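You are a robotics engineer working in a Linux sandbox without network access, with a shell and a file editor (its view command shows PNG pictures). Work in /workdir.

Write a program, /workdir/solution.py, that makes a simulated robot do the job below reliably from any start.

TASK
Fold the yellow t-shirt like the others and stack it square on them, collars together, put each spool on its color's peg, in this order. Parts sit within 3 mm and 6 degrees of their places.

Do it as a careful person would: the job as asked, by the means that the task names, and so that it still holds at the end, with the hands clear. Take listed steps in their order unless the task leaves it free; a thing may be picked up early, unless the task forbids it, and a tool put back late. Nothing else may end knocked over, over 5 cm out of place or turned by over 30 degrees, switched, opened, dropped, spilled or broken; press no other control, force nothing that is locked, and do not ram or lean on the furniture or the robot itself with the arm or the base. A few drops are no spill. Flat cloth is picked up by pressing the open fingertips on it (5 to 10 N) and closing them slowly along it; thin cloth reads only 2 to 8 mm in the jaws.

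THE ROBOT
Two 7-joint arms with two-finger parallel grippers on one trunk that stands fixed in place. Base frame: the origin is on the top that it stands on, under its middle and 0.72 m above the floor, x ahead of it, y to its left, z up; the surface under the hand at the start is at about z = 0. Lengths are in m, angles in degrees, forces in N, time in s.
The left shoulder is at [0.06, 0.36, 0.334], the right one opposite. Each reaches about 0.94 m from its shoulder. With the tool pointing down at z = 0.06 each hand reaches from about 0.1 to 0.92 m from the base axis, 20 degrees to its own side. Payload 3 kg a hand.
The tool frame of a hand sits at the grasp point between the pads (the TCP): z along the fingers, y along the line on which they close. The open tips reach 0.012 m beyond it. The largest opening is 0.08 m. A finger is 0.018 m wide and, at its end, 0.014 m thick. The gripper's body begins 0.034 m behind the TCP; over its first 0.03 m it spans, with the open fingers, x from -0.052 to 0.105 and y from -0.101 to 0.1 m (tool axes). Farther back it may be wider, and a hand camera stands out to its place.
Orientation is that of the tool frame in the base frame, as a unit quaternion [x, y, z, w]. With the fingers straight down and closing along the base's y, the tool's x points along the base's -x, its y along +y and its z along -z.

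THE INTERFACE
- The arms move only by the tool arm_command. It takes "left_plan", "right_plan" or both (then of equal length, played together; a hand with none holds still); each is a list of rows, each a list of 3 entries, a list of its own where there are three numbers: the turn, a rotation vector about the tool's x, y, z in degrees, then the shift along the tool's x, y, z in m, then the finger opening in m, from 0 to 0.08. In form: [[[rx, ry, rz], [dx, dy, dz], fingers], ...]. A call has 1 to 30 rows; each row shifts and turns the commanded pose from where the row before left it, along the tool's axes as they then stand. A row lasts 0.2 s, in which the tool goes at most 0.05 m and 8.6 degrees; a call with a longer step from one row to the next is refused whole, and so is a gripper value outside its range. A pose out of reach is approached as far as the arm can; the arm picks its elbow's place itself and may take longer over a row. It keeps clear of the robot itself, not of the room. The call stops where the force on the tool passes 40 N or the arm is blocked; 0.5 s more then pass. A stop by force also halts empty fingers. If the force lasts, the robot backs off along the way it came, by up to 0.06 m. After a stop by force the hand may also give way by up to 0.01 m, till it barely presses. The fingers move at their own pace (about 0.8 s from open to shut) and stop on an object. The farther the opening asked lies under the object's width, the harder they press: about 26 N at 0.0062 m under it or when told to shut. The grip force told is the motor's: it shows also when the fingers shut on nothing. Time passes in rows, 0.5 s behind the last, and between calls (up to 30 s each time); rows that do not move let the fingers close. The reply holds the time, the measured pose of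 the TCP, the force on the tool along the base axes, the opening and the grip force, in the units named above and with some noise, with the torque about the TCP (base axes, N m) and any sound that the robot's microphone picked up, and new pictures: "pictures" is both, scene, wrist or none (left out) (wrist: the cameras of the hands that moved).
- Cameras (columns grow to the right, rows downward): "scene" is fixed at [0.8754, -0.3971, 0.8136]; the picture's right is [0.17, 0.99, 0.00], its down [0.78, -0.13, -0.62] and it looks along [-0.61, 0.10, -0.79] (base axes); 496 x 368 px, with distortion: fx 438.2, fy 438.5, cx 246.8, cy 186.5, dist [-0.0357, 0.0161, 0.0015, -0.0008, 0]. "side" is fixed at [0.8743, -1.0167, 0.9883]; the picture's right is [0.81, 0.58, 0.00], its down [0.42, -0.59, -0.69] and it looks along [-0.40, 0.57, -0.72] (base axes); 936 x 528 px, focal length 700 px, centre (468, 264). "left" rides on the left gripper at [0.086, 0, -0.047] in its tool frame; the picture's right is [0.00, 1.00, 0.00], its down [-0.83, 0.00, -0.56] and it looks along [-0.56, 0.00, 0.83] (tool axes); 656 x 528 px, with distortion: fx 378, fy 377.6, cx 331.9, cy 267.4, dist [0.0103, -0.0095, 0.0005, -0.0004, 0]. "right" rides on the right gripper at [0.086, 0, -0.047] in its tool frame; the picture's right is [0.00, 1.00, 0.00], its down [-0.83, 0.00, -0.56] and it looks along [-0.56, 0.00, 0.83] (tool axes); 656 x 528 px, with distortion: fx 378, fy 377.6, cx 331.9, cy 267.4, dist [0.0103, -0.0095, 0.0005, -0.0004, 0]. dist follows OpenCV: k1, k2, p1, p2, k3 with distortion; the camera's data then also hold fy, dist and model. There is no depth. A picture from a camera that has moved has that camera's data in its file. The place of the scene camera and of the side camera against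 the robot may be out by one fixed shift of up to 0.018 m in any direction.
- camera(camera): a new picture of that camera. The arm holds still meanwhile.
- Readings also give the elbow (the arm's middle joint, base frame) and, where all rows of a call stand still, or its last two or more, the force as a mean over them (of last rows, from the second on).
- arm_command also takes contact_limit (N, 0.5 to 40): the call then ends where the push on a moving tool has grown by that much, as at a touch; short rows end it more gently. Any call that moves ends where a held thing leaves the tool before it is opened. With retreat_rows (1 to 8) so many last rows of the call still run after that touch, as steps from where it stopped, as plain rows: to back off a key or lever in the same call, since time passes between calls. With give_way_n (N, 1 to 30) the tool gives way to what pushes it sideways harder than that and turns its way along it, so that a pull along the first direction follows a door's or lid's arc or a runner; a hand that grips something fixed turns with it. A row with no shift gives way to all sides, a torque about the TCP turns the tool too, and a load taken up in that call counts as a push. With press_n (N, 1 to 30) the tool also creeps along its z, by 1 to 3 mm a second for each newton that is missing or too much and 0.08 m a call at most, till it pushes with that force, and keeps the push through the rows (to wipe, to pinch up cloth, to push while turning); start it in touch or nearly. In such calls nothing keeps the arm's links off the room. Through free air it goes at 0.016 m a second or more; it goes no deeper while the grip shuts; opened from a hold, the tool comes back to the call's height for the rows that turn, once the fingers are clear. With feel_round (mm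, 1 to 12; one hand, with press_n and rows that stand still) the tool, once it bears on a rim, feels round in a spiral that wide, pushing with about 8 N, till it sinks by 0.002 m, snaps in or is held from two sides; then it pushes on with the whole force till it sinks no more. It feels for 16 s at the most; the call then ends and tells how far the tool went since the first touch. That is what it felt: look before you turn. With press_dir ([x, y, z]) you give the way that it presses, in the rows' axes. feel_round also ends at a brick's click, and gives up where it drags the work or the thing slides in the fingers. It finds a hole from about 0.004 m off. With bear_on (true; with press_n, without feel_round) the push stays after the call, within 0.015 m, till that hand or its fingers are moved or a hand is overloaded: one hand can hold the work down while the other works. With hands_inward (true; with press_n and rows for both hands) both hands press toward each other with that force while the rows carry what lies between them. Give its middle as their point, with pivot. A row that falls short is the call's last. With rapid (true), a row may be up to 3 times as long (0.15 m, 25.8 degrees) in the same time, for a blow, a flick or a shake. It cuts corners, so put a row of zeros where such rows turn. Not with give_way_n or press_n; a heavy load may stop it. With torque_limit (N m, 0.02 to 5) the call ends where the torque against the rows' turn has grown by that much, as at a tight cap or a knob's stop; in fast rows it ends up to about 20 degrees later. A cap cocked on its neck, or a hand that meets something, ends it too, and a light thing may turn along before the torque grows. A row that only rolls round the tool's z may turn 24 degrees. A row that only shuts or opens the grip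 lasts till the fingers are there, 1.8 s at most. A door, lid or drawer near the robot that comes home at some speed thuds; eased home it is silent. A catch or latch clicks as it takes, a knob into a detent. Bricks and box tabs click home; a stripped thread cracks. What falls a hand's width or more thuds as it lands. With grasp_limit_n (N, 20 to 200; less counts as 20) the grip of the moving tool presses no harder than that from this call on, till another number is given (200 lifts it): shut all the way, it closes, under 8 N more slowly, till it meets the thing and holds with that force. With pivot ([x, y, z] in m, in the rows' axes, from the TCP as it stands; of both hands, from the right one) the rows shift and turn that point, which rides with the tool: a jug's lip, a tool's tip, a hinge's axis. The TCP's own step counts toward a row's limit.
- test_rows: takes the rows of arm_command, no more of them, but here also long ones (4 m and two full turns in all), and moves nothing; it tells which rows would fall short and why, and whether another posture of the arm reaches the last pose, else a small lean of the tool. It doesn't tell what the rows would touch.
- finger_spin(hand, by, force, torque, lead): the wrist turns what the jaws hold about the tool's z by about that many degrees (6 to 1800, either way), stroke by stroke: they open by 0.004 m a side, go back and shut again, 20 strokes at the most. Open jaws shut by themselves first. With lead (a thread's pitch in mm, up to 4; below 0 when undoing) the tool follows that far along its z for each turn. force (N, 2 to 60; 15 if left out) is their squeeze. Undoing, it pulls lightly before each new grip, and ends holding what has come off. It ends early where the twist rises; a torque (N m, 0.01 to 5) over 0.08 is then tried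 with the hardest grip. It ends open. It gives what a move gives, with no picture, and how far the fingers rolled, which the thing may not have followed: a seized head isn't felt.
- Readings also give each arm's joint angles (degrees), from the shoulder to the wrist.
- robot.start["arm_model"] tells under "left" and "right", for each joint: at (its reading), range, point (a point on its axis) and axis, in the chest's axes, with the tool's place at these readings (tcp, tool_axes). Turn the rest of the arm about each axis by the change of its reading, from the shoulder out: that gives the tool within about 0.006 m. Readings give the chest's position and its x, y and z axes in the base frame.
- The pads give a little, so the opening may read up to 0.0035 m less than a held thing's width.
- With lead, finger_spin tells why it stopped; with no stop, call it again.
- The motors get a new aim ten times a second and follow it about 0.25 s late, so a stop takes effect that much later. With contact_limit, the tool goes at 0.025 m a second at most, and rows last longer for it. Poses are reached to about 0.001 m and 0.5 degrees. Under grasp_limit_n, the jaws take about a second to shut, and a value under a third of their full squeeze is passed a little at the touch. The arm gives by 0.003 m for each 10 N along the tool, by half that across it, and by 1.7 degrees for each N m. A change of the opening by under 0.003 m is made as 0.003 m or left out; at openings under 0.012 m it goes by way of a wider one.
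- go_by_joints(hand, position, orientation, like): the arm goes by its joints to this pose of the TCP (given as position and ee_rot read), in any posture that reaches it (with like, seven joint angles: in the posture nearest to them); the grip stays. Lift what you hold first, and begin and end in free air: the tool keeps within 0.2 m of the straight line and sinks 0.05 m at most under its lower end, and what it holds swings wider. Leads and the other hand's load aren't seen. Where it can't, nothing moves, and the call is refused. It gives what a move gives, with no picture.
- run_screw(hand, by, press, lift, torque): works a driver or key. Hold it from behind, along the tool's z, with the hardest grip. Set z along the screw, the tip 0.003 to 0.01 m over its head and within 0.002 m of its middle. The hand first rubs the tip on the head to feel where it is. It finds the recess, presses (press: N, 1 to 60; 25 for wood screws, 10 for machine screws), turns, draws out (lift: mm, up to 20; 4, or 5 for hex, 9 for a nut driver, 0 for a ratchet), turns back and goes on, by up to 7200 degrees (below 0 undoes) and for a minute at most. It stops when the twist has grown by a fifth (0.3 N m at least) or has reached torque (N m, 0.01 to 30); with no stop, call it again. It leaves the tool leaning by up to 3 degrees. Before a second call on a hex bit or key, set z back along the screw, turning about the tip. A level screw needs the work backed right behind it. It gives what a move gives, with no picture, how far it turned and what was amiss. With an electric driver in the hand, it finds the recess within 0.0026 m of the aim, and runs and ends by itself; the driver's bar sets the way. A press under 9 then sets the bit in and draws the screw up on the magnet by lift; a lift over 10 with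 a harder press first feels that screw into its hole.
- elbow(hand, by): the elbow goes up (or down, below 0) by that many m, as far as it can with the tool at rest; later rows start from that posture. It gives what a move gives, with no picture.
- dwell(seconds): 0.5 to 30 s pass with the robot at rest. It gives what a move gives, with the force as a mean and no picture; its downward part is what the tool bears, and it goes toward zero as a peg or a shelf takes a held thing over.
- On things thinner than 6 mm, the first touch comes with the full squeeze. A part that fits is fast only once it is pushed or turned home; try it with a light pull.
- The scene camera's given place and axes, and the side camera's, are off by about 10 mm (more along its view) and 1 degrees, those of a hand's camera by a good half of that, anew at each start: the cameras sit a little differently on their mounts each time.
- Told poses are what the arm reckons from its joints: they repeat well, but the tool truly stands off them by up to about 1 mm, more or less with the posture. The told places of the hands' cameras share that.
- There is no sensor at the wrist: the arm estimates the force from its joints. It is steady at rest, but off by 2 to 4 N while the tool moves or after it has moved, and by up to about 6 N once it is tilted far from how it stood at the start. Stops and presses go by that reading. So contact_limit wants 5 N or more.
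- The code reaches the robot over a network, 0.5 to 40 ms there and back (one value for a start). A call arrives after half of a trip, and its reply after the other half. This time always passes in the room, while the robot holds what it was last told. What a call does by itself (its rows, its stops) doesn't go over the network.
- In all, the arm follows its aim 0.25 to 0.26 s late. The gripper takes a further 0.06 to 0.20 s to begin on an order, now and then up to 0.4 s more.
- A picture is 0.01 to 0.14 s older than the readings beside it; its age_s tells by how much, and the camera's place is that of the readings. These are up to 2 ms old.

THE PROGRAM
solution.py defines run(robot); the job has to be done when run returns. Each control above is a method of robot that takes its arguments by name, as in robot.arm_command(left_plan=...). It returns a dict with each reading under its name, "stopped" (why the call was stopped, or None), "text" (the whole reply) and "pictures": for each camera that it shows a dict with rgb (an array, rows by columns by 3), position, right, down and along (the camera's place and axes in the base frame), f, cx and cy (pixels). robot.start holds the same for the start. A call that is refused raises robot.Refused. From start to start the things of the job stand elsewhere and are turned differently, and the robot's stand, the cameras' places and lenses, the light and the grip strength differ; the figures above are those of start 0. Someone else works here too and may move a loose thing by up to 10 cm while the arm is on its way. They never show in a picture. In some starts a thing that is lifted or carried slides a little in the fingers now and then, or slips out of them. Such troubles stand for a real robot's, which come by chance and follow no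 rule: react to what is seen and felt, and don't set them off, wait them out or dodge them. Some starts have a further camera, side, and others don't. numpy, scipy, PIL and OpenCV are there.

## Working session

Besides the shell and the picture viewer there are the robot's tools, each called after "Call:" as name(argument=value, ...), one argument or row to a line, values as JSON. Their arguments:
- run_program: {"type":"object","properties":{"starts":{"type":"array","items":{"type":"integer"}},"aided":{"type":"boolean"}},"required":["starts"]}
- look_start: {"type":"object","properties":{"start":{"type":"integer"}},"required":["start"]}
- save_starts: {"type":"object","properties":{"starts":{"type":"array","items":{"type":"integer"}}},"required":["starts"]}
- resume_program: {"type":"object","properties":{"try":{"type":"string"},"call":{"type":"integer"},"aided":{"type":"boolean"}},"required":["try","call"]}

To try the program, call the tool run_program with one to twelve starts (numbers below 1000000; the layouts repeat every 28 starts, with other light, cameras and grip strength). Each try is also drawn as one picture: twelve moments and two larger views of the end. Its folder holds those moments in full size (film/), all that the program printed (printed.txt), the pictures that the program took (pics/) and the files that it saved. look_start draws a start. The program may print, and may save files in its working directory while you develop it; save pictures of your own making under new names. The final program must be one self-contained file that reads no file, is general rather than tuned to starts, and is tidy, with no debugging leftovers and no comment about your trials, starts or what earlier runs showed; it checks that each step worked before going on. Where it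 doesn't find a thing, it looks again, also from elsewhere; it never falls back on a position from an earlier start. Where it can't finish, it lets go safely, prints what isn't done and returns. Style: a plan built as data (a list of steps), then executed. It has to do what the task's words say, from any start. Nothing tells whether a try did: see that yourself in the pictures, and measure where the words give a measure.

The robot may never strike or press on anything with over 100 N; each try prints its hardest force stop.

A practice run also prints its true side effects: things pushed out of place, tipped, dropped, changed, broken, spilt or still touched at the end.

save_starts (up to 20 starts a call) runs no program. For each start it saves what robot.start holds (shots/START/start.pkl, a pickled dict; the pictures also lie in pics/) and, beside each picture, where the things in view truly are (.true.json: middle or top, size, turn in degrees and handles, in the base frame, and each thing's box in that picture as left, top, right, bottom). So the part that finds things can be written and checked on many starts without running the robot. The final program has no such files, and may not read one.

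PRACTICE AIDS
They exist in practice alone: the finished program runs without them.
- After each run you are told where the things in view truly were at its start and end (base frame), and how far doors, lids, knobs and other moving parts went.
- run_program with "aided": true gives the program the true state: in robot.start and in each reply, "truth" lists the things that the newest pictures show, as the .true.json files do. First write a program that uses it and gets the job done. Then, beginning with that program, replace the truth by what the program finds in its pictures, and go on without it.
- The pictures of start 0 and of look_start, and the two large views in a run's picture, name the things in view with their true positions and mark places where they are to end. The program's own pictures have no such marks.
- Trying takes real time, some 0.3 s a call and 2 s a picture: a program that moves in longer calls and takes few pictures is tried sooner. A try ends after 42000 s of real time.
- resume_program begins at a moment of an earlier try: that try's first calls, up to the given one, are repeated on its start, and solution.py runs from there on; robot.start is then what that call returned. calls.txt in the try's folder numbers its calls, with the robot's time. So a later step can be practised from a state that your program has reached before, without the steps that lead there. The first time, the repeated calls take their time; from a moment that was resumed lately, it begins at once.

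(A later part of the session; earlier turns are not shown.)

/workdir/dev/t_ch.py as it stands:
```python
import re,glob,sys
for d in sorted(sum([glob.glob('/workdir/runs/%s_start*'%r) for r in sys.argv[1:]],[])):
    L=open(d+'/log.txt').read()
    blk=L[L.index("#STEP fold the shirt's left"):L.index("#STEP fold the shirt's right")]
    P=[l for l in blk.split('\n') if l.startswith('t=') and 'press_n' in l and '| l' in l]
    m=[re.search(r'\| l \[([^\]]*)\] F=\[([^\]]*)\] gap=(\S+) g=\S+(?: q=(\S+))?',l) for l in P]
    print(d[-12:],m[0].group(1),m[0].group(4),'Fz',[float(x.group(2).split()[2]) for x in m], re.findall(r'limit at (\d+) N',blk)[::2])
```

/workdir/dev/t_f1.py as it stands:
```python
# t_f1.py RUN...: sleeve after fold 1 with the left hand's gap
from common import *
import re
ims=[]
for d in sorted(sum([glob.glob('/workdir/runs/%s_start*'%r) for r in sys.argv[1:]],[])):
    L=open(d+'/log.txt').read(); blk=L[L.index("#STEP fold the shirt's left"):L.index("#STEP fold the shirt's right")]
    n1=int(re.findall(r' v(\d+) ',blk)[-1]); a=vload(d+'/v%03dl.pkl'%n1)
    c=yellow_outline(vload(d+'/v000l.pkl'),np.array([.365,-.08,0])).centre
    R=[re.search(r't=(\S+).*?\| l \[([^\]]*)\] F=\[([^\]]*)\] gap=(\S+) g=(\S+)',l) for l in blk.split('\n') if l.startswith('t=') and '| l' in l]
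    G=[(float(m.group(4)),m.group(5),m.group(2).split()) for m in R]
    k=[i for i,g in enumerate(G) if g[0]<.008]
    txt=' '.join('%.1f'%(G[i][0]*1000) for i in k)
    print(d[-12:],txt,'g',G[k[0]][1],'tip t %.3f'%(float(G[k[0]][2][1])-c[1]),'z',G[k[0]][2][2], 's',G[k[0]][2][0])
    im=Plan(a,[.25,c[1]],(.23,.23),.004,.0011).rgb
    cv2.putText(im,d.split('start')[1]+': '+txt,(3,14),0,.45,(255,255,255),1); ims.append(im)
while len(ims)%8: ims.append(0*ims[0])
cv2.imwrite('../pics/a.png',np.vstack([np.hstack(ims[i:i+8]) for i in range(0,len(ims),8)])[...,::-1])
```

```bash
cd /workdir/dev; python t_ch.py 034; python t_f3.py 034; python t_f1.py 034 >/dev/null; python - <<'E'
import cv2, numpy as np
im=cv2.imread('../pics/a.png'); w=209
T=[im[r*w:(r+1)*w,c*w:(c+1)*w] for r in range(2) for c in range(8)][:12]
cv2.imwrite('../pics/a.png',cv2.resize(np.vstack([np.hstack(T[:6]),np.hstack(T[6:])]),None,fx=1.3,fy=1.3))
E
grep "^t=" ../runs/034_start1/log.txt | tail -12 | cut -c1-130
```

```text
s/034_start0 0.2701 0.084  0.014  53,19,1,162,6,-1,48 Fz [6.5, 8.9] []
s/034_start1 0.2762 0.1827 0.0145 33,17,11,172,20,-9,24 Fz [6.8, 27.7] []
/034_start12 0.2748 0.1748 0.0142 38,17,7,172,14,-9,31 Fz [16.4, 7.0] []
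/034_start14 0.2757 0.1732 0.015  37,17,9,171,20,-8,26 Fz [3.3, 6.8, 5.6] []
/034_start18 0.2776 0.072  0.0151 35,21,8,156,-43,4,85 Fz [4.2, 7.0, 5.5] []
s/034_start2 0.2768 0.1328 0.0145 46,18,2,167,7,-5,41 Fz [6.3, 8.1] []
/034_start22 0.2758 0.1853 0.0141 32,17,14,172,26,-10,20 Fz [6.9, 3.5] ['47']
s/034_start4 0.2749 0.1822 0.015  33,17,13,172,25,-9,21 Fz [3.2, 2.9, 2.3, 3.6, 9.4] []
s/034_start5 0.2768 0.1732 0.0146 40,19,-15,163,-72,-5,98 Fz [3.4, 6.8, 5.3] []
s/034_start6 0.2771 0.1817 0.0146 35,17,9,172,16,-9,27 Fz [3.0, 3.1, 0.9, 6.9, 10.5] []
s/034_start8 0.2773 0.1737 0.0147 38,17,7,171,15,-8,29 Fz [3.4, 20.7, 4.0] []
s/034_start9 0.2757 0.1723 0.0147 38,17,7,171,13,-8,31 Fz [3.2, 7.2, 5.5] []
  9 depth  46 gap 4.0   edge  75  76  75  76  74 slid 5
 18 depth  46 gap 3.9   edge  74  74  75  75  73 slid 5
 14 depth  45 gap 3.6   edge  75  74  74  75  74 slid 5
  5 depth  44 gap 3.7   edge  74  74  74  74  72 slid 5
  8 depth  44 gap 3.7   edge  77  77  77  77  75 slid 6
 12 depth  43 gap 4.2   edge  76  76  76  76  73 slid 5
  6 depth  35 gap 3.0   edge  75  75  75  75  75 slid 6
  2 depth  35 gap 3.2   edge  77  78  77  77  73 slid 5
  1 depth  35 gap 3.7   edge  75  76  75  76  71 slid 5
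 22 depth  34 gap 2.2   edge  80  81  79  76  74 slid 4
  4 depth  34 gap 2.9   edge  80  81  80  79  77 slid 7
  0 depth  33 gap 3.0   edge  72  73  74  77  74 slid 6
t=33.4 v9 {} None | r [ 0.47   -0.4998  0.2999] F=[ 0.1 -0.5 -0.6] gap=0.0800 g=0 q=-24,-6,7,128,-5,78,-15
t=34.1 v9 {} None | l [ 0.4226 -0.0554  0.4507] F=[ 1.9 -1.5  0.3] gap=0.0800 g=0 q=29,11,14,87,15,101,45
t=39.2 v10 {} None | l [0.2764 0.1834 0.0443] F=[ 2.3 -1.4 -0.4] gap=0.0420 g=0 q=29,6,14,172,21,7,21 r [0.5657 0.1015 0.0417] F=[
t=40.1 v10 {} None | l [0.2756 0.1825 0.0191] F=[ 1.3 -1.6  0.7] gap=0.0420 g=0 q=35,15,10,172,20,-8,24 r [0.5668 0.102  0.0187] F
t=41.7 v10 {'press_n': 7.0} None | l [0.2762 0.1827 0.0145] F=[ 2.2 -2.2  6.8] gap=0.0421 g=0 q=33,17,11,172,20,-9,24 r [0.5672 0.
t=43.2 v10 {'press_n': 7.0} None | l [0.2767 0.1677 0.0141] F=[ 3.7  1.5 27.7] gap=0.0106 g=0 q=38,17,10,170,22,-8,25 r [0.5672 0.
t=49.8 v10 {} None | l [0.2752 0.1674 0.0155] F=[ 2.4 -1.2  1.8] gap=0.0037 g=5 q=38,17,10,170,22,-7,25 r [0.5668 0.0883 0.0149] F
t=52.1 v10 {} None | l [0.2776 0.0232 0.1492] F=[ 3.3 -1.3  0.7] gap=0.0036 g=5 q=49,-4,7,154,9,33,49 r [0.5671 0.016  0.078 ] F=[
t=54.3 v10 {} None | l [ 0.2772 -0.1109  0.0509] F=[ 2.7  0.8 -0.5] gap=0.0036 g=5 q=60,32,7,116,-9,52,74 r [ 0.5696 -0.0512  0.05
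t=56.4 v10 {} None | l [ 0.2767 -0.1452  0.132 ] F=[ 1.8 -2.6 -1.1] gap=0.0295 g=0 q=51,20,14,125,5,39,61 r [ 0.5693 -0.0862  0.13
t=59.9 v10 {} None | r [ 0.4705 -0.4991  0.2985] F=[-0.5  0.7 -0.7] gap=0.0798 g=0 q=-26,-6,10,128,-4,77,-15
t=62.4 v10 {} None | l [ 0.4228 -0.0552  0.4517] F=[ 2.6 -1.1  0.8] gap=0.0796 g=0 q=34,10,9,86,16,101,44
```

View /workdir/pics/a.png

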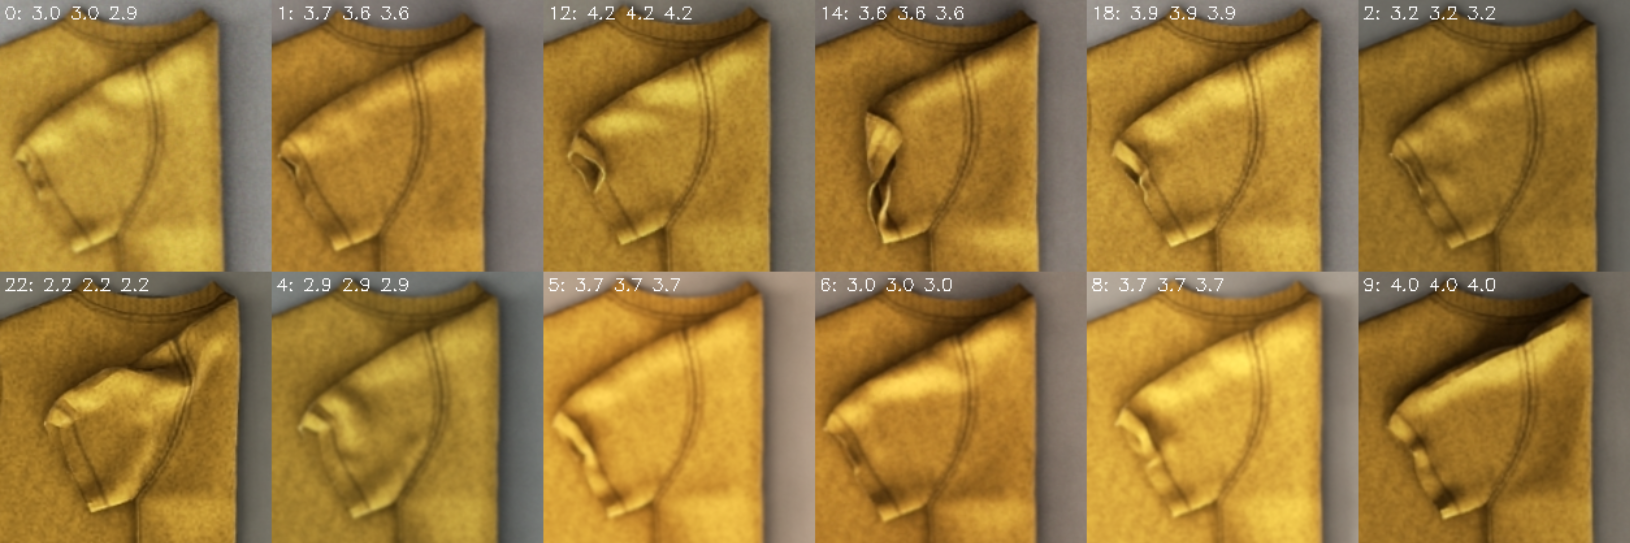

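```bash
cd /workdir; cat mk.sh; ls dev; cat dev/e20.py
```

```text
#!/bin/bash
# mk.sh extra... : parts + dev extras -> solution.py
cd /workdir/dev; cat p[1-8]_*.py "$@" > ../solution.py; python -m py_compile ../solution.py
col.pkl
common.py
dbg.py
dbg2.py
dry.py
dry2.py
e1.py
e10.py
e11.py
e12.py
e13.py
e14.py
e15.py
e16.py
e17.py
e18.py
e19.py
e2.py
e20.py
e3.py
e4.py
e5.py
e6.py
e7.py
e8.py
e9.py
ed.py
ids.py
kin.py
layouts.py
lib0.py
mkstates.py
mounts.pkl
old
p1_base.py
p2_camera.py
p3_rig.py
p4_cloth.py
p5_fold.py
p6_parts.py
p7_spools.py
p8_run.py
piles.py
states.py
t_a.py
t_a1.py
t_a2.py
t_a3.py
t_b.py
t_b1.py
t_b2.py
t_b3.py
t_b4.py
t_c.py
t_cal.py
t_ch.py
t_d.py
t_e.py
t_f.py
t_f1.py
t_f2.py
t_f3.py
t_g.py
t_h.py
t_i.py
t_j.py
t_k.py
t_l.py
t_lay.py
t_m.py
t_n.py
t_neck.py
t_o.py
t_p.py
t_pk.py
t_pk2.py
t_post.py
t_q.py
t_r.py
t_s.py
t_side.py
t_sn.py
t_sn2.py
t_t.py
t_tw.py
t_u.py
t_v.py
t_w.py
t_x.py
t_y.py
t_z.py
tu.pkl
tv.pkl
vis0.py
xp.py

def run(robot):
    job = Job(Rig(robot)); sid = start_id(robot)
    bite = 0.028 if sid in (1, 4, 6, 0, 2, 22) else 0.038
    def pinch_left_edge(job, edges, layers, roll=0):
        frame, opening, holds = job.shirt.frame, 0.042, {}
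        for hand, (s, t) in edges.items():
            off_pile = np.abs(job.pile.frame.local(frame.point(s, t))) - [job.pile.length / 2, job.pile.width / 2]
            outer_finger = t + min(opening - (bite if hand == "left" else BITE), np.linalg.norm(np.maximum(off_pile, 0)) - 0.032)
            holds[hand] = tip_at(frame.point(s, outer_finger - opening / 2, 0.007), down(frame.angle, 0, roll), opening)
        inward = -heading(frame.angle + 90); rig = job.rig; job.outline = None
        rig.move({hand: [replace(raised(hold, 0.07), rotation=down(frame.angle, NEAR_PITCH[hand])), replace(raised(hold, 0.025), rotation=down(frame.angle, NEAR_PITCH[hand] / 2))] for hand, hold in holds.items()})
        gather(rig, holds, (opening - 0.012) / 2 * inward)
        return {hand: frame.local(job.rig.pose(hand).position)[1] for hand in holds}
    globals()["pinch_left_edge"] = pinch_left_edge
    execute(job, [LOOKING[0]] + LOOKING[3:] + [replace(FOLDING[0], attempts=1)])
    _log("#STEP fold the shirt's right")
    job.rig.look("left")
```

```bash
cd /workdir; cat dev/p5_fold.py
```

```text
# ---------------------------------------------------------------- folding

REST = {"left": Pose(np.array([0.45, 0.38, 0.32]), down(0, 20), FULL_OPENING),
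        "right": Pose(np.array([0.47, -0.50, 0.30]), down(0, 20), FULL_OPENING)}
SIDES = {"left": 1, "right": -1}
PRESS = 7.0                 # N on the cloth while it is pinched up
LAYER = 0.0007              # the least that a layer of cloth adds to the opening
BITE = 0.028                # how much of an edge goes into the jaws
LANDING_HEIGHT = 0.04       # a fold is let go this high, so that the hand's body stays over the spools
STRIP_SHIFT = 0.045         # the strip is made this far left of the shirt's middle, away from the spools
STRIP_HOLD = 0.043          # the hands take the strip this far to either side of its middle
STRIP_LEAN = 34.0           # side by side on the strip, the hands lean apart this much for the wrists to have room
CREEP = 0.011               # the folded shirt comes to lie this far beyond where its ends are set down
NEAR_PITCH = {"left": 12.0, "right": 0.0}       # the left hand works at the collar, close to its own shoulder
UNROLL = {"left": 0.011, "right": 0.017}        # the first flap unrolls by this much when the shirt is turned over
BEND = {"left": 0.009, "right": 0.015}          # the second fold's bend takes up this much cloth


@dataclass
class Job:
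    """What is known of the scene."""
    rig: Rig
    middle: np.ndarray = None
    shirt: Shirt = None
    pile: Pile = None
    outline: Outline = None
    pegs: list = ()
    spools: dict = field(default_factory=dict)
    missed_grips: list = field(default_factory=list)

    def cloth(self):
        """The yellow shirt's outline on the table; it is looked at anew after each touch."""
        if self.outline is None:
            self.rig.move({"right": [REST["right"]]})
            self.outline = self.rig.search("left", lookouts(self.middle, 0.53),
                                           lambda view: yellow_outline(view, self.middle).whole())
        return self.outline


def rest_hands(job):
    """Take both hands up and aside, into easy postures."""
    rig = job.rig
    rig.attempt({hand: [rig.shifted(hand, max(0.2 - rig.pose(hand).position[2], 0) * UP)] for hand in HANDS})
    for hand in reversed(HANDS):
        rig.unwind(hand, REST[hand])
        rig.move({hand: [REST[hand]]})


def lay_cloth_down(job):
    """After a failure: lower what the hands still hold, let it go and take them up."""
    rig, job.outline = job.rig, None
    holding = [hand for hand in HANDS if rig.asked[hand] < 0.012]
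    if any(rig.pose(hand).opening > 0.001 for hand in holding):
        rig.attempt({hand: [rig.shifted(hand, min(0.08 - rig.pose(hand).position[2], 0) * UP)] for hand in holding},
                    contact_limit=10)
    rig.attempt({hand: [Pose(opening=max(rig.asked[hand], 0.04)), Pose(), Pose()] for hand in HANDS})
    rest_hands(job)


def locate_shirt(job):
    ahead = np.array([0.365, -0.08, 0.0])
    job.rig.move({"right": [REST["right"]]})
    job.middle = job.rig.search("left", lookouts(ahead, 0.53), lambda view: yellow_outline(view, ahead).centre)


def learn_mount(job, hand):
    """Work out how the hand's camera sits on its mount, from views of the spread shirt."""
    rig, spot = job.rig, job.middle + [0.035, 0, 0]
    rig.move({other: [REST[other]] for other in HANDS if other != hand})
    views = []
    for yaw, pitch, away in ((0, 25, 0.45), (35, 20, 0.27), (0, 0, 0.24), (-80, 15, 0.25)):
        rig.attempt({hand: [aimed_at(spot, away, down(yaw * SIDES[hand], pitch))]})
        views.append(rig.look(hand))
    mount, misfit = fit_mount(views, spot, CLOTH_HEIGHT)
    rig.move({hand: [REST[hand]]})
    if misfit > 0.0006:
        raise StepFailed("the views of the shirt do not agree")
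    rig.mounts[hand] = mount


def measure_pile(job):
    rig, beside, job.outline = job.rig, job.middle + [0.03, 0.38, 0], None
    centre = rig.search("left", lookouts(beside, 0.45), lambda view: pile_outline(view, beside, 0.04).centre)
    rig.attempt({"left": [overlooking(centre - [0, 0.15, 0], 0.38)]})
    aslant = rig.look("left")
    job.pile = rig.search("left", lookouts(centre, 0.38),
                          lambda view: find_pile(view, centre, level_of(aslant, view, centre)))


def measure_shirt(job):
    job.shirt = job.rig.search("left", lookouts(job.middle, 0.53), lambda view: find_shirt(view, job.middle))
    job.middle = job.shirt.frame.point(job.shirt.length / 2, 0)


def check_hold(rig, hands):
    empty = [hand for hand in hands if rig.pose(hand).opening < 0.001]
    if empty:
        raise StepFailed(f"the {empty[0]} hand has no cloth")


def gather(rig, holds, slide):
    """Press the open fingertips on the cloth at the holds and shut them, sliding by that much meanwhile."""
    rig.move({hand: [hold] for hand, hold in holds.items()})
    for _ in range(4):
        rig.move({hand: [Pose()] * 5 for hand in holds}, press_n=PRESS)
        if all(rig.reply[hand + "_ft_force"][2] > 0.7 * PRESS for hand in holds):
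            break
    shares = np.linspace(0, 1, 6)[1:]
    rig.attempt({hand: [rig.shifted(hand, share * slide + 1e-5 * UP, hold.opening + share * (0.012 - hold.opening))
                        for share in shares] for hand, hold in holds.items()}, press_n=PRESS)
    rig.move({hand: [rig.shifted(hand, 0.003 * UP), Pose(opening=0.0), Pose(), Pose()] for hand in holds})


def pinch(job, holds, layers, slide, aside):
    """Pinch the cloth up at the holds. A hand that gets too few layers tries again, moved aside by its shift."""
    rig, job.outline = job.rig, None
    rig.move({hand: [raised(hold, 0.07)] for hand, hold in holds.items()})
    gather(rig, holds, slide)
    for attempt in (1, 2):
        thin = {hand: replace(hold, position=hold.position + attempt * aside[hand])
                for hand, hold in holds.items() if rig.pose(hand).opening < layers * LAYER}
        if thin:
            rig.move({hand: [Pose(opening=hold.opening)] for hand, hold in thin.items()})
            rig.move({hand: [raised(hold, 0.01)] for hand, hold in thin.items()})
            gather(rig, thin, slide)
    check_hold(rig, holds)


def pinch_left_edge(job, edges, layers, roll=0):
    """Pinch the shirt's left edge at each hand's (s, t); returns the t at which each hand then holds it."""
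    frame, opening, holds = job.shirt.frame, 0.042, {}
    for hand, (s, t) in edges.items():
        off_pile = np.abs(job.pile.frame.local(frame.point(s, t))) - [job.pile.length / 2, job.pile.width / 2]
        outer_finger = t + min(opening - BITE, np.linalg.norm(np.maximum(off_pile, 0)) - 0.032)
        holds[hand] = tip_at(frame.point(s, outer_finger - opening / 2, 0.007),
                             down(frame.angle, NEAR_PITCH[hand], roll), opening)
    inward = -heading(frame.angle + 90)
    pinch(job, holds, layers, (opening - 0.012) / 2 * inward, dict.fromkeys(holds, 0.003 * inward))
    return {hand: frame.local(job.rig.pose(hand).position)[1] for hand in holds}


@dataclass
class Swing:
    """One hand's part in a fold: it holds the cloth at s, that far from the fold's line at t."""
    s: float
    line: float
    radius: float


def swing_paths(frame, swings, stages):
    return {hand: [tip_at(frame.point(swing.s, swing.line + out * swing.radius, max(up * swing.radius, LANDING_HEIGHT)),
                          down(frame.angle, pitch[hand == "right"], roll)) for out, up, pitch, roll in stages]
            for hand, swing in swings.items()}


# The stages of a swing: way left of the line and height (both in radii), the left and right hand's pitch, and roll.
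RISE = [(0.55, 0.6, (10, 6), 0), (0, 0.95, (5, 12), 0)]
DRAG = [(0.52, 0.85, (26, 0), 0), (0, 0.95, (18, 0), -12)]
FALL = [(-0.6, 0.6, (5, 12), 10), (-0.9, 0, (5, 12), 20)]


def land(job, swings):
    """Bring the held edge down to the right of the fold's line, let it go and draw the fingers on and up."""
    rig, frame = job.rig, job.shirt.frame
    rig.move(swing_paths(frame, swings, FALL), step=0.025)
    check_hold(rig, swings)
    onward = -0.035 * heading(frame.angle + 90)
    rig.move({hand: [Pose(opening=0.03), rig.shifted(hand, onward + 0.01 * UP),
                     replace(rig.shifted(hand, onward + 0.08 * UP), rotation=down(0, 8))] for hand in swings},
             step=0.025)


def loose_edges(job):
    """Where the left edge still lies beyond the first fold's line: (s, t) by the hand that takes it."""
    shirt, outline = job.shirt, job.cloth()
    stations = {"left": shirt.sleeve_s + 0.022, "right": shirt.length - 0.023}
    edges = {hand: (s, outline.across(shirt.frame, s)[1]) for hand, s in stations.items()}
    return {hand: (s, t) for hand, (s, t) in edges.items() if t > job.pile.width / 2 + 0.03}


def fold_side_in(job):
    edges = loose_edges(job)
    if edges:
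        held = pinch_left_edge(job, edges, layers=2)
        lines = {hand: job.pile.width / 2 - UNROLL[hand] for hand in HANDS}
        swings = {hand: Swing(s, lines[hand], max(held[hand] - lines[hand], 0.02)) for hand, (s, _) in edges.items()}
        job.rig.move(swing_paths(job.shirt.frame, swings, RISE), step=0.025)
        check_hold(job.rig, swings)
        land(job, swings)
    if loose_edges(job):
        raise StepFailed("the left side is not folded in")


def right_edges(job, outlines):
    """The t of the right sleeve's tip (by the left hand's outline) and of the right side near the hem."""
    shirt = job.shirt
    sleeve = shirt.frame.local(outlines["left"].edge)
    return {"left": sleeve[sleeve[:, 0] < shirt.length / 2, 1].min(),
            "right": outlines["right"].across(shirt.frame, shirt.length - 0.04)[0]}


def turn_over(job):
    """Lift the folded left edge, draw the shirt to the left and lay it face up on its right side."""
    rig, shirt, frame, outline = job.rig, job.shirt, job.shirt.frame, job.cloth()
    stations = {"left": 0.07, "right": shirt.length - 0.033}
    reaches = {"left": shirt.sleeve_reach, "right": shirt.half_width}
    flaps = {hand: reach - job.pile.width / 2 - BEND[hand] for hand, reach in reaches.items()}
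    before = right_edges(job, dict.fromkeys(HANDS, outline))
    edges = {hand: (s, outline.across(frame, s)[1]) for hand, s in stations.items()}
    held = pinch_left_edge(job, edges, layers=4, roll=-3)
    swings = {hand: Swing(s, STRIP_SHIFT + job.pile.width / 2, held[hand] - before[hand] - flaps[hand])
              for hand, s in stations.items()}
    rig.move({hand: [rig.shifted(hand, 0.04 * UP)] + path for hand, path in swing_paths(frame, swings, DRAG).items()},
             step=0.03)
    check_hold(rig, HANDS)
    after = right_edges(job, {hand: yellow_outline(rig.look(hand), job.middle) for hand in HANDS})
    for hand, swing in swings.items():
        swing.line = after[hand] + flaps[hand]
    land(job, swings)


def is_strip(job):
    stations = np.linspace(0.12, 0.88, 12) * job.shirt.length
    return all(np.ptp(job.cloth().across(job.shirt.frame, s)) < job.pile.width + 0.05 for s in stations)


def fold_other_side_in(job):
    if not is_strip(job):
        turn_over(job)
    if not is_strip(job):
        raise StepFailed("the right side is not folded in")


def strip_frame(job):
    """The frame along the middle of the folded strip, from its collar end, and the strip's length."""
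    outline, frame = job.cloth(), job.shirt.frame
    (collar, _), (hem, _) = outline.bounds(frame)
    near, far = (frame.point(s, np.mean(outline.across(frame, s))) for s in (collar + 0.05, hem - 0.04))
    frame = Frame(near, math.degrees(math.atan2(far[1] - near[1], far[0] - near[0])))
    (collar, _), (hem, _) = outline.bounds(frame)
    return Frame(frame.point(collar, 0), frame.angle), hem - collar


def crosswise(angle, hand, out=STRIP_LEAN, back=0.0):
    """The jaws close along that heading; the wrist leans outward, and the fingers back toward the collar."""
    return down(angle - 90 * SIDES[hand], -out, -back * SIDES[hand])


def lift_strip(job):
    """Pinch the strip's middle and peel it off the table; returns how far out each hand holds it, and its hang.

    The jaws begin wide open, so that they gather the sleeves' lower edges too and these cannot swing out."""
    def over(hand, s, t, z, back=0.0, opening=None):
        return tip_at(frame.point(s, SIDES[hand] * t, z), crosswise(frame.angle, hand, back=back), opening)

    def rise(hand, t):
        stages = [(0.3, 0.5 * hang), (0.9, 0.9 * hang), (1.0, job.pile.height + hang + 0.035)]
        return [over(hand, middle - 0.1 * share, t, z, 20 * share) for share, z in stages]

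    rig, (frame, length) = job.rig, strip_frame(job)
    middle, hang, leftward = length / 2, (length - FULL_OPENING) / 2, heading(frame.angle + 90)
    holds = {hand: over(hand, middle, STRIP_HOLD, 0.014, opening=FULL_OPENING) for hand in HANDS}
    rig.move({hand: [over(hand, middle, 0.2, 0.17)] for hand in HANDS})
    rig.move({hand: [raised(hold, 0.07)] for hand, hold in holds.items()})
    if not rig.can_follow({hand: [hold] + rise(hand, STRIP_HOLD) for hand, hold in holds.items()}):
        raise StepFailed("the arms could not lift the strip from these postures")
    pinch(job, holds, 8, np.zeros(3), {hand: 0.008 * side * leftward for hand, side in SIDES.items()})
    rig.move({hand: [rig.shifted(hand, 0.03 * UP)] for hand in HANDS}, step=0.02)
    check_hold(rig, HANDS)
    spread = {hand: abs(frame.local(fingertips(rig.pose(hand)))[1]) + 0.002 for hand in HANDS}
    rig.attempt({hand: rise(hand, spread[hand]) for hand in HANDS}, step=0.03)
    return spread, hang


def laying_paths(job, spread, hang):
    """Paths within reach that touch the hanging ends down at the pile's collar end and lay the fold at its other end.

    Their last two poses are for the opened fingers: they stroke the pinched fold flat, and rise. The hands lean and
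    twist only as much as they must: at first to keep off the left shoulder, at last for the right arm's reach."""
    def path(hand, out, last_back):
        return [tip_at(pile.frame.point(first + s, SIDES[hand] * spread[hand], pile.height + z),
                       crosswise(pile.frame.angle + (1 - share) * twist, hand, out, back + share * (last_back - back)))
                for s, z, share in stages]

    pile, first = job.pile, -job.pile.length / 2 - CREEP
    stages = [(-0.003, hang + 0.035, 0), (0.002, hang, 0), (0.5 * hang, 0.62 * hang, 0.5), (hang - 0.008, 0.036, 1),
              (hang - 0.006, 0.03, 1), (hang + 0.05, 0.027, 1), (hang + 0.06, 0.11, 1)]
    beginnings = [(20, 0), (35, 0), (35, -24), (50, -24), (65, -24), (0, 0)]
    right_leans = [(STRIP_LEAN, 0), (STRIP_LEAN, -20), (40, -15), (45, -30)]
    for (back, twist), right_lean in itertools.product(beginnings, right_leans):
        paths = {"left": path("left", STRIP_LEAN, 0), "right": path("right", *right_lean)}
        if job.rig.can_follow(paths):
            return paths
    raise StepFailed("the pile is out of reach")


def stack(job):
    """Lift the strip by its middle and lay it, folded in half, on the pile."""
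    rig = job.rig
    if not is_strip(job):
        raise Blocked("the shirt no longer lies folded into a strip")
    spread, hang = lift_strip(job)
    for _ in range(3):
        paths = laying_paths(job, spread, hang)
        if not rig.attempt({hand: path[:1] + [Pose()] * 3 for hand, path in paths.items()}, step=0.03):
            break
    check_hold(rig, HANDS)
    if rig.attempt({hand: path[1:-2] for hand, path in paths.items()}, step=0.025):
        rig.attempt({hand: path[-4:-2] for hand, path in paths.items()}, step=0.025)
    rig.attempt({hand: [Pose(opening=0.03)] + path[-2:] for hand, path in paths.items()}, step=0.015)
    rig.attempt({hand: [tip_at(job.pile.frame.point(0.06, side * 0.16, 0.22), down(-45 * side, 0), 0.03)]
                 for hand, side in SIDES.items()})


def check_stack(job):
    pile, centre = job.pile, job.pile.frame.origin
    rest_hands(job)
    outline = job.rig.search("left", lookouts(centre, 0.45),
                             lambda view: yellow_outline(view, centre, pile.height + 0.02, (0.5, 0.5)).whole())
    low, high = outline.bounds(pile.frame)
    half = np.array([pile.length, pile.width]) / 2
    if max(np.abs(low + half).max(), np.abs(high - half).max()) > 0.025:
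        raise StepFailed("the folded shirt is not square on the pile")
```

```bash
cd /workdir; ls runs/033_start125 runs/033_start125/film | head -60; tail -20 runs/033_start125/printed.txt; cat dev/ed.py
```

```text
runs/033_start125:
calls.txt
film
film.png
log.txt
pics
printed.txt
solution.py
v000l.pkl
v001r.pkl
v002r.pkl
v003r.pkl
v004r.pkl
v005r.pkl
v006r.pkl
v007l.pkl
v008l.pkl
v009l.pkl
v010l.pkl
v011l.pkl
v012l.pkl
v013l.pkl
v014l.pkl
v015l.pkl
v016l.pkl
v017l.pkl
v018r.pkl
v019l.pkl
v020l.pkl
v021l.pkl
v022l.pkl
v023l.pkl
v024l.pkl
v025r.pkl
v026r.pkl
v027r.pkl
v028r.pkl
v029r.pkl
v030r.pkl
v031r.pkl
v032r.pkl
v033r.pkl
v034r.pkl
v035r.pkl
v036r.pkl
v037r.pkl
v038r.pkl
v039r.pkl
v040r.pkl
v041r.pkl
v042r.pkl
v043r.pkl
v044r.pkl
v045r.pkl
v046r.pkl
v047r.pkl
v048r.pkl
v049r.pkl
v050r.pkl
v051r.pkl
put the red spool on its peg, attempt 1: stopped in row 3 (right hand): the held thing left the tool; the commanded pose is now the measured one
put the red spool on its peg, attempt 2: stopped in row 4 (right hand): the held thing left the tool; the commanded pose is now the measured one
def edit(name, pairs):
    s=open(name).read()
    for a,b in pairs:
        assert s.count(a)==1,(name,a,s.count(a))
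        s=s.replace(a,b)
    open(name,'w').write(s)
```

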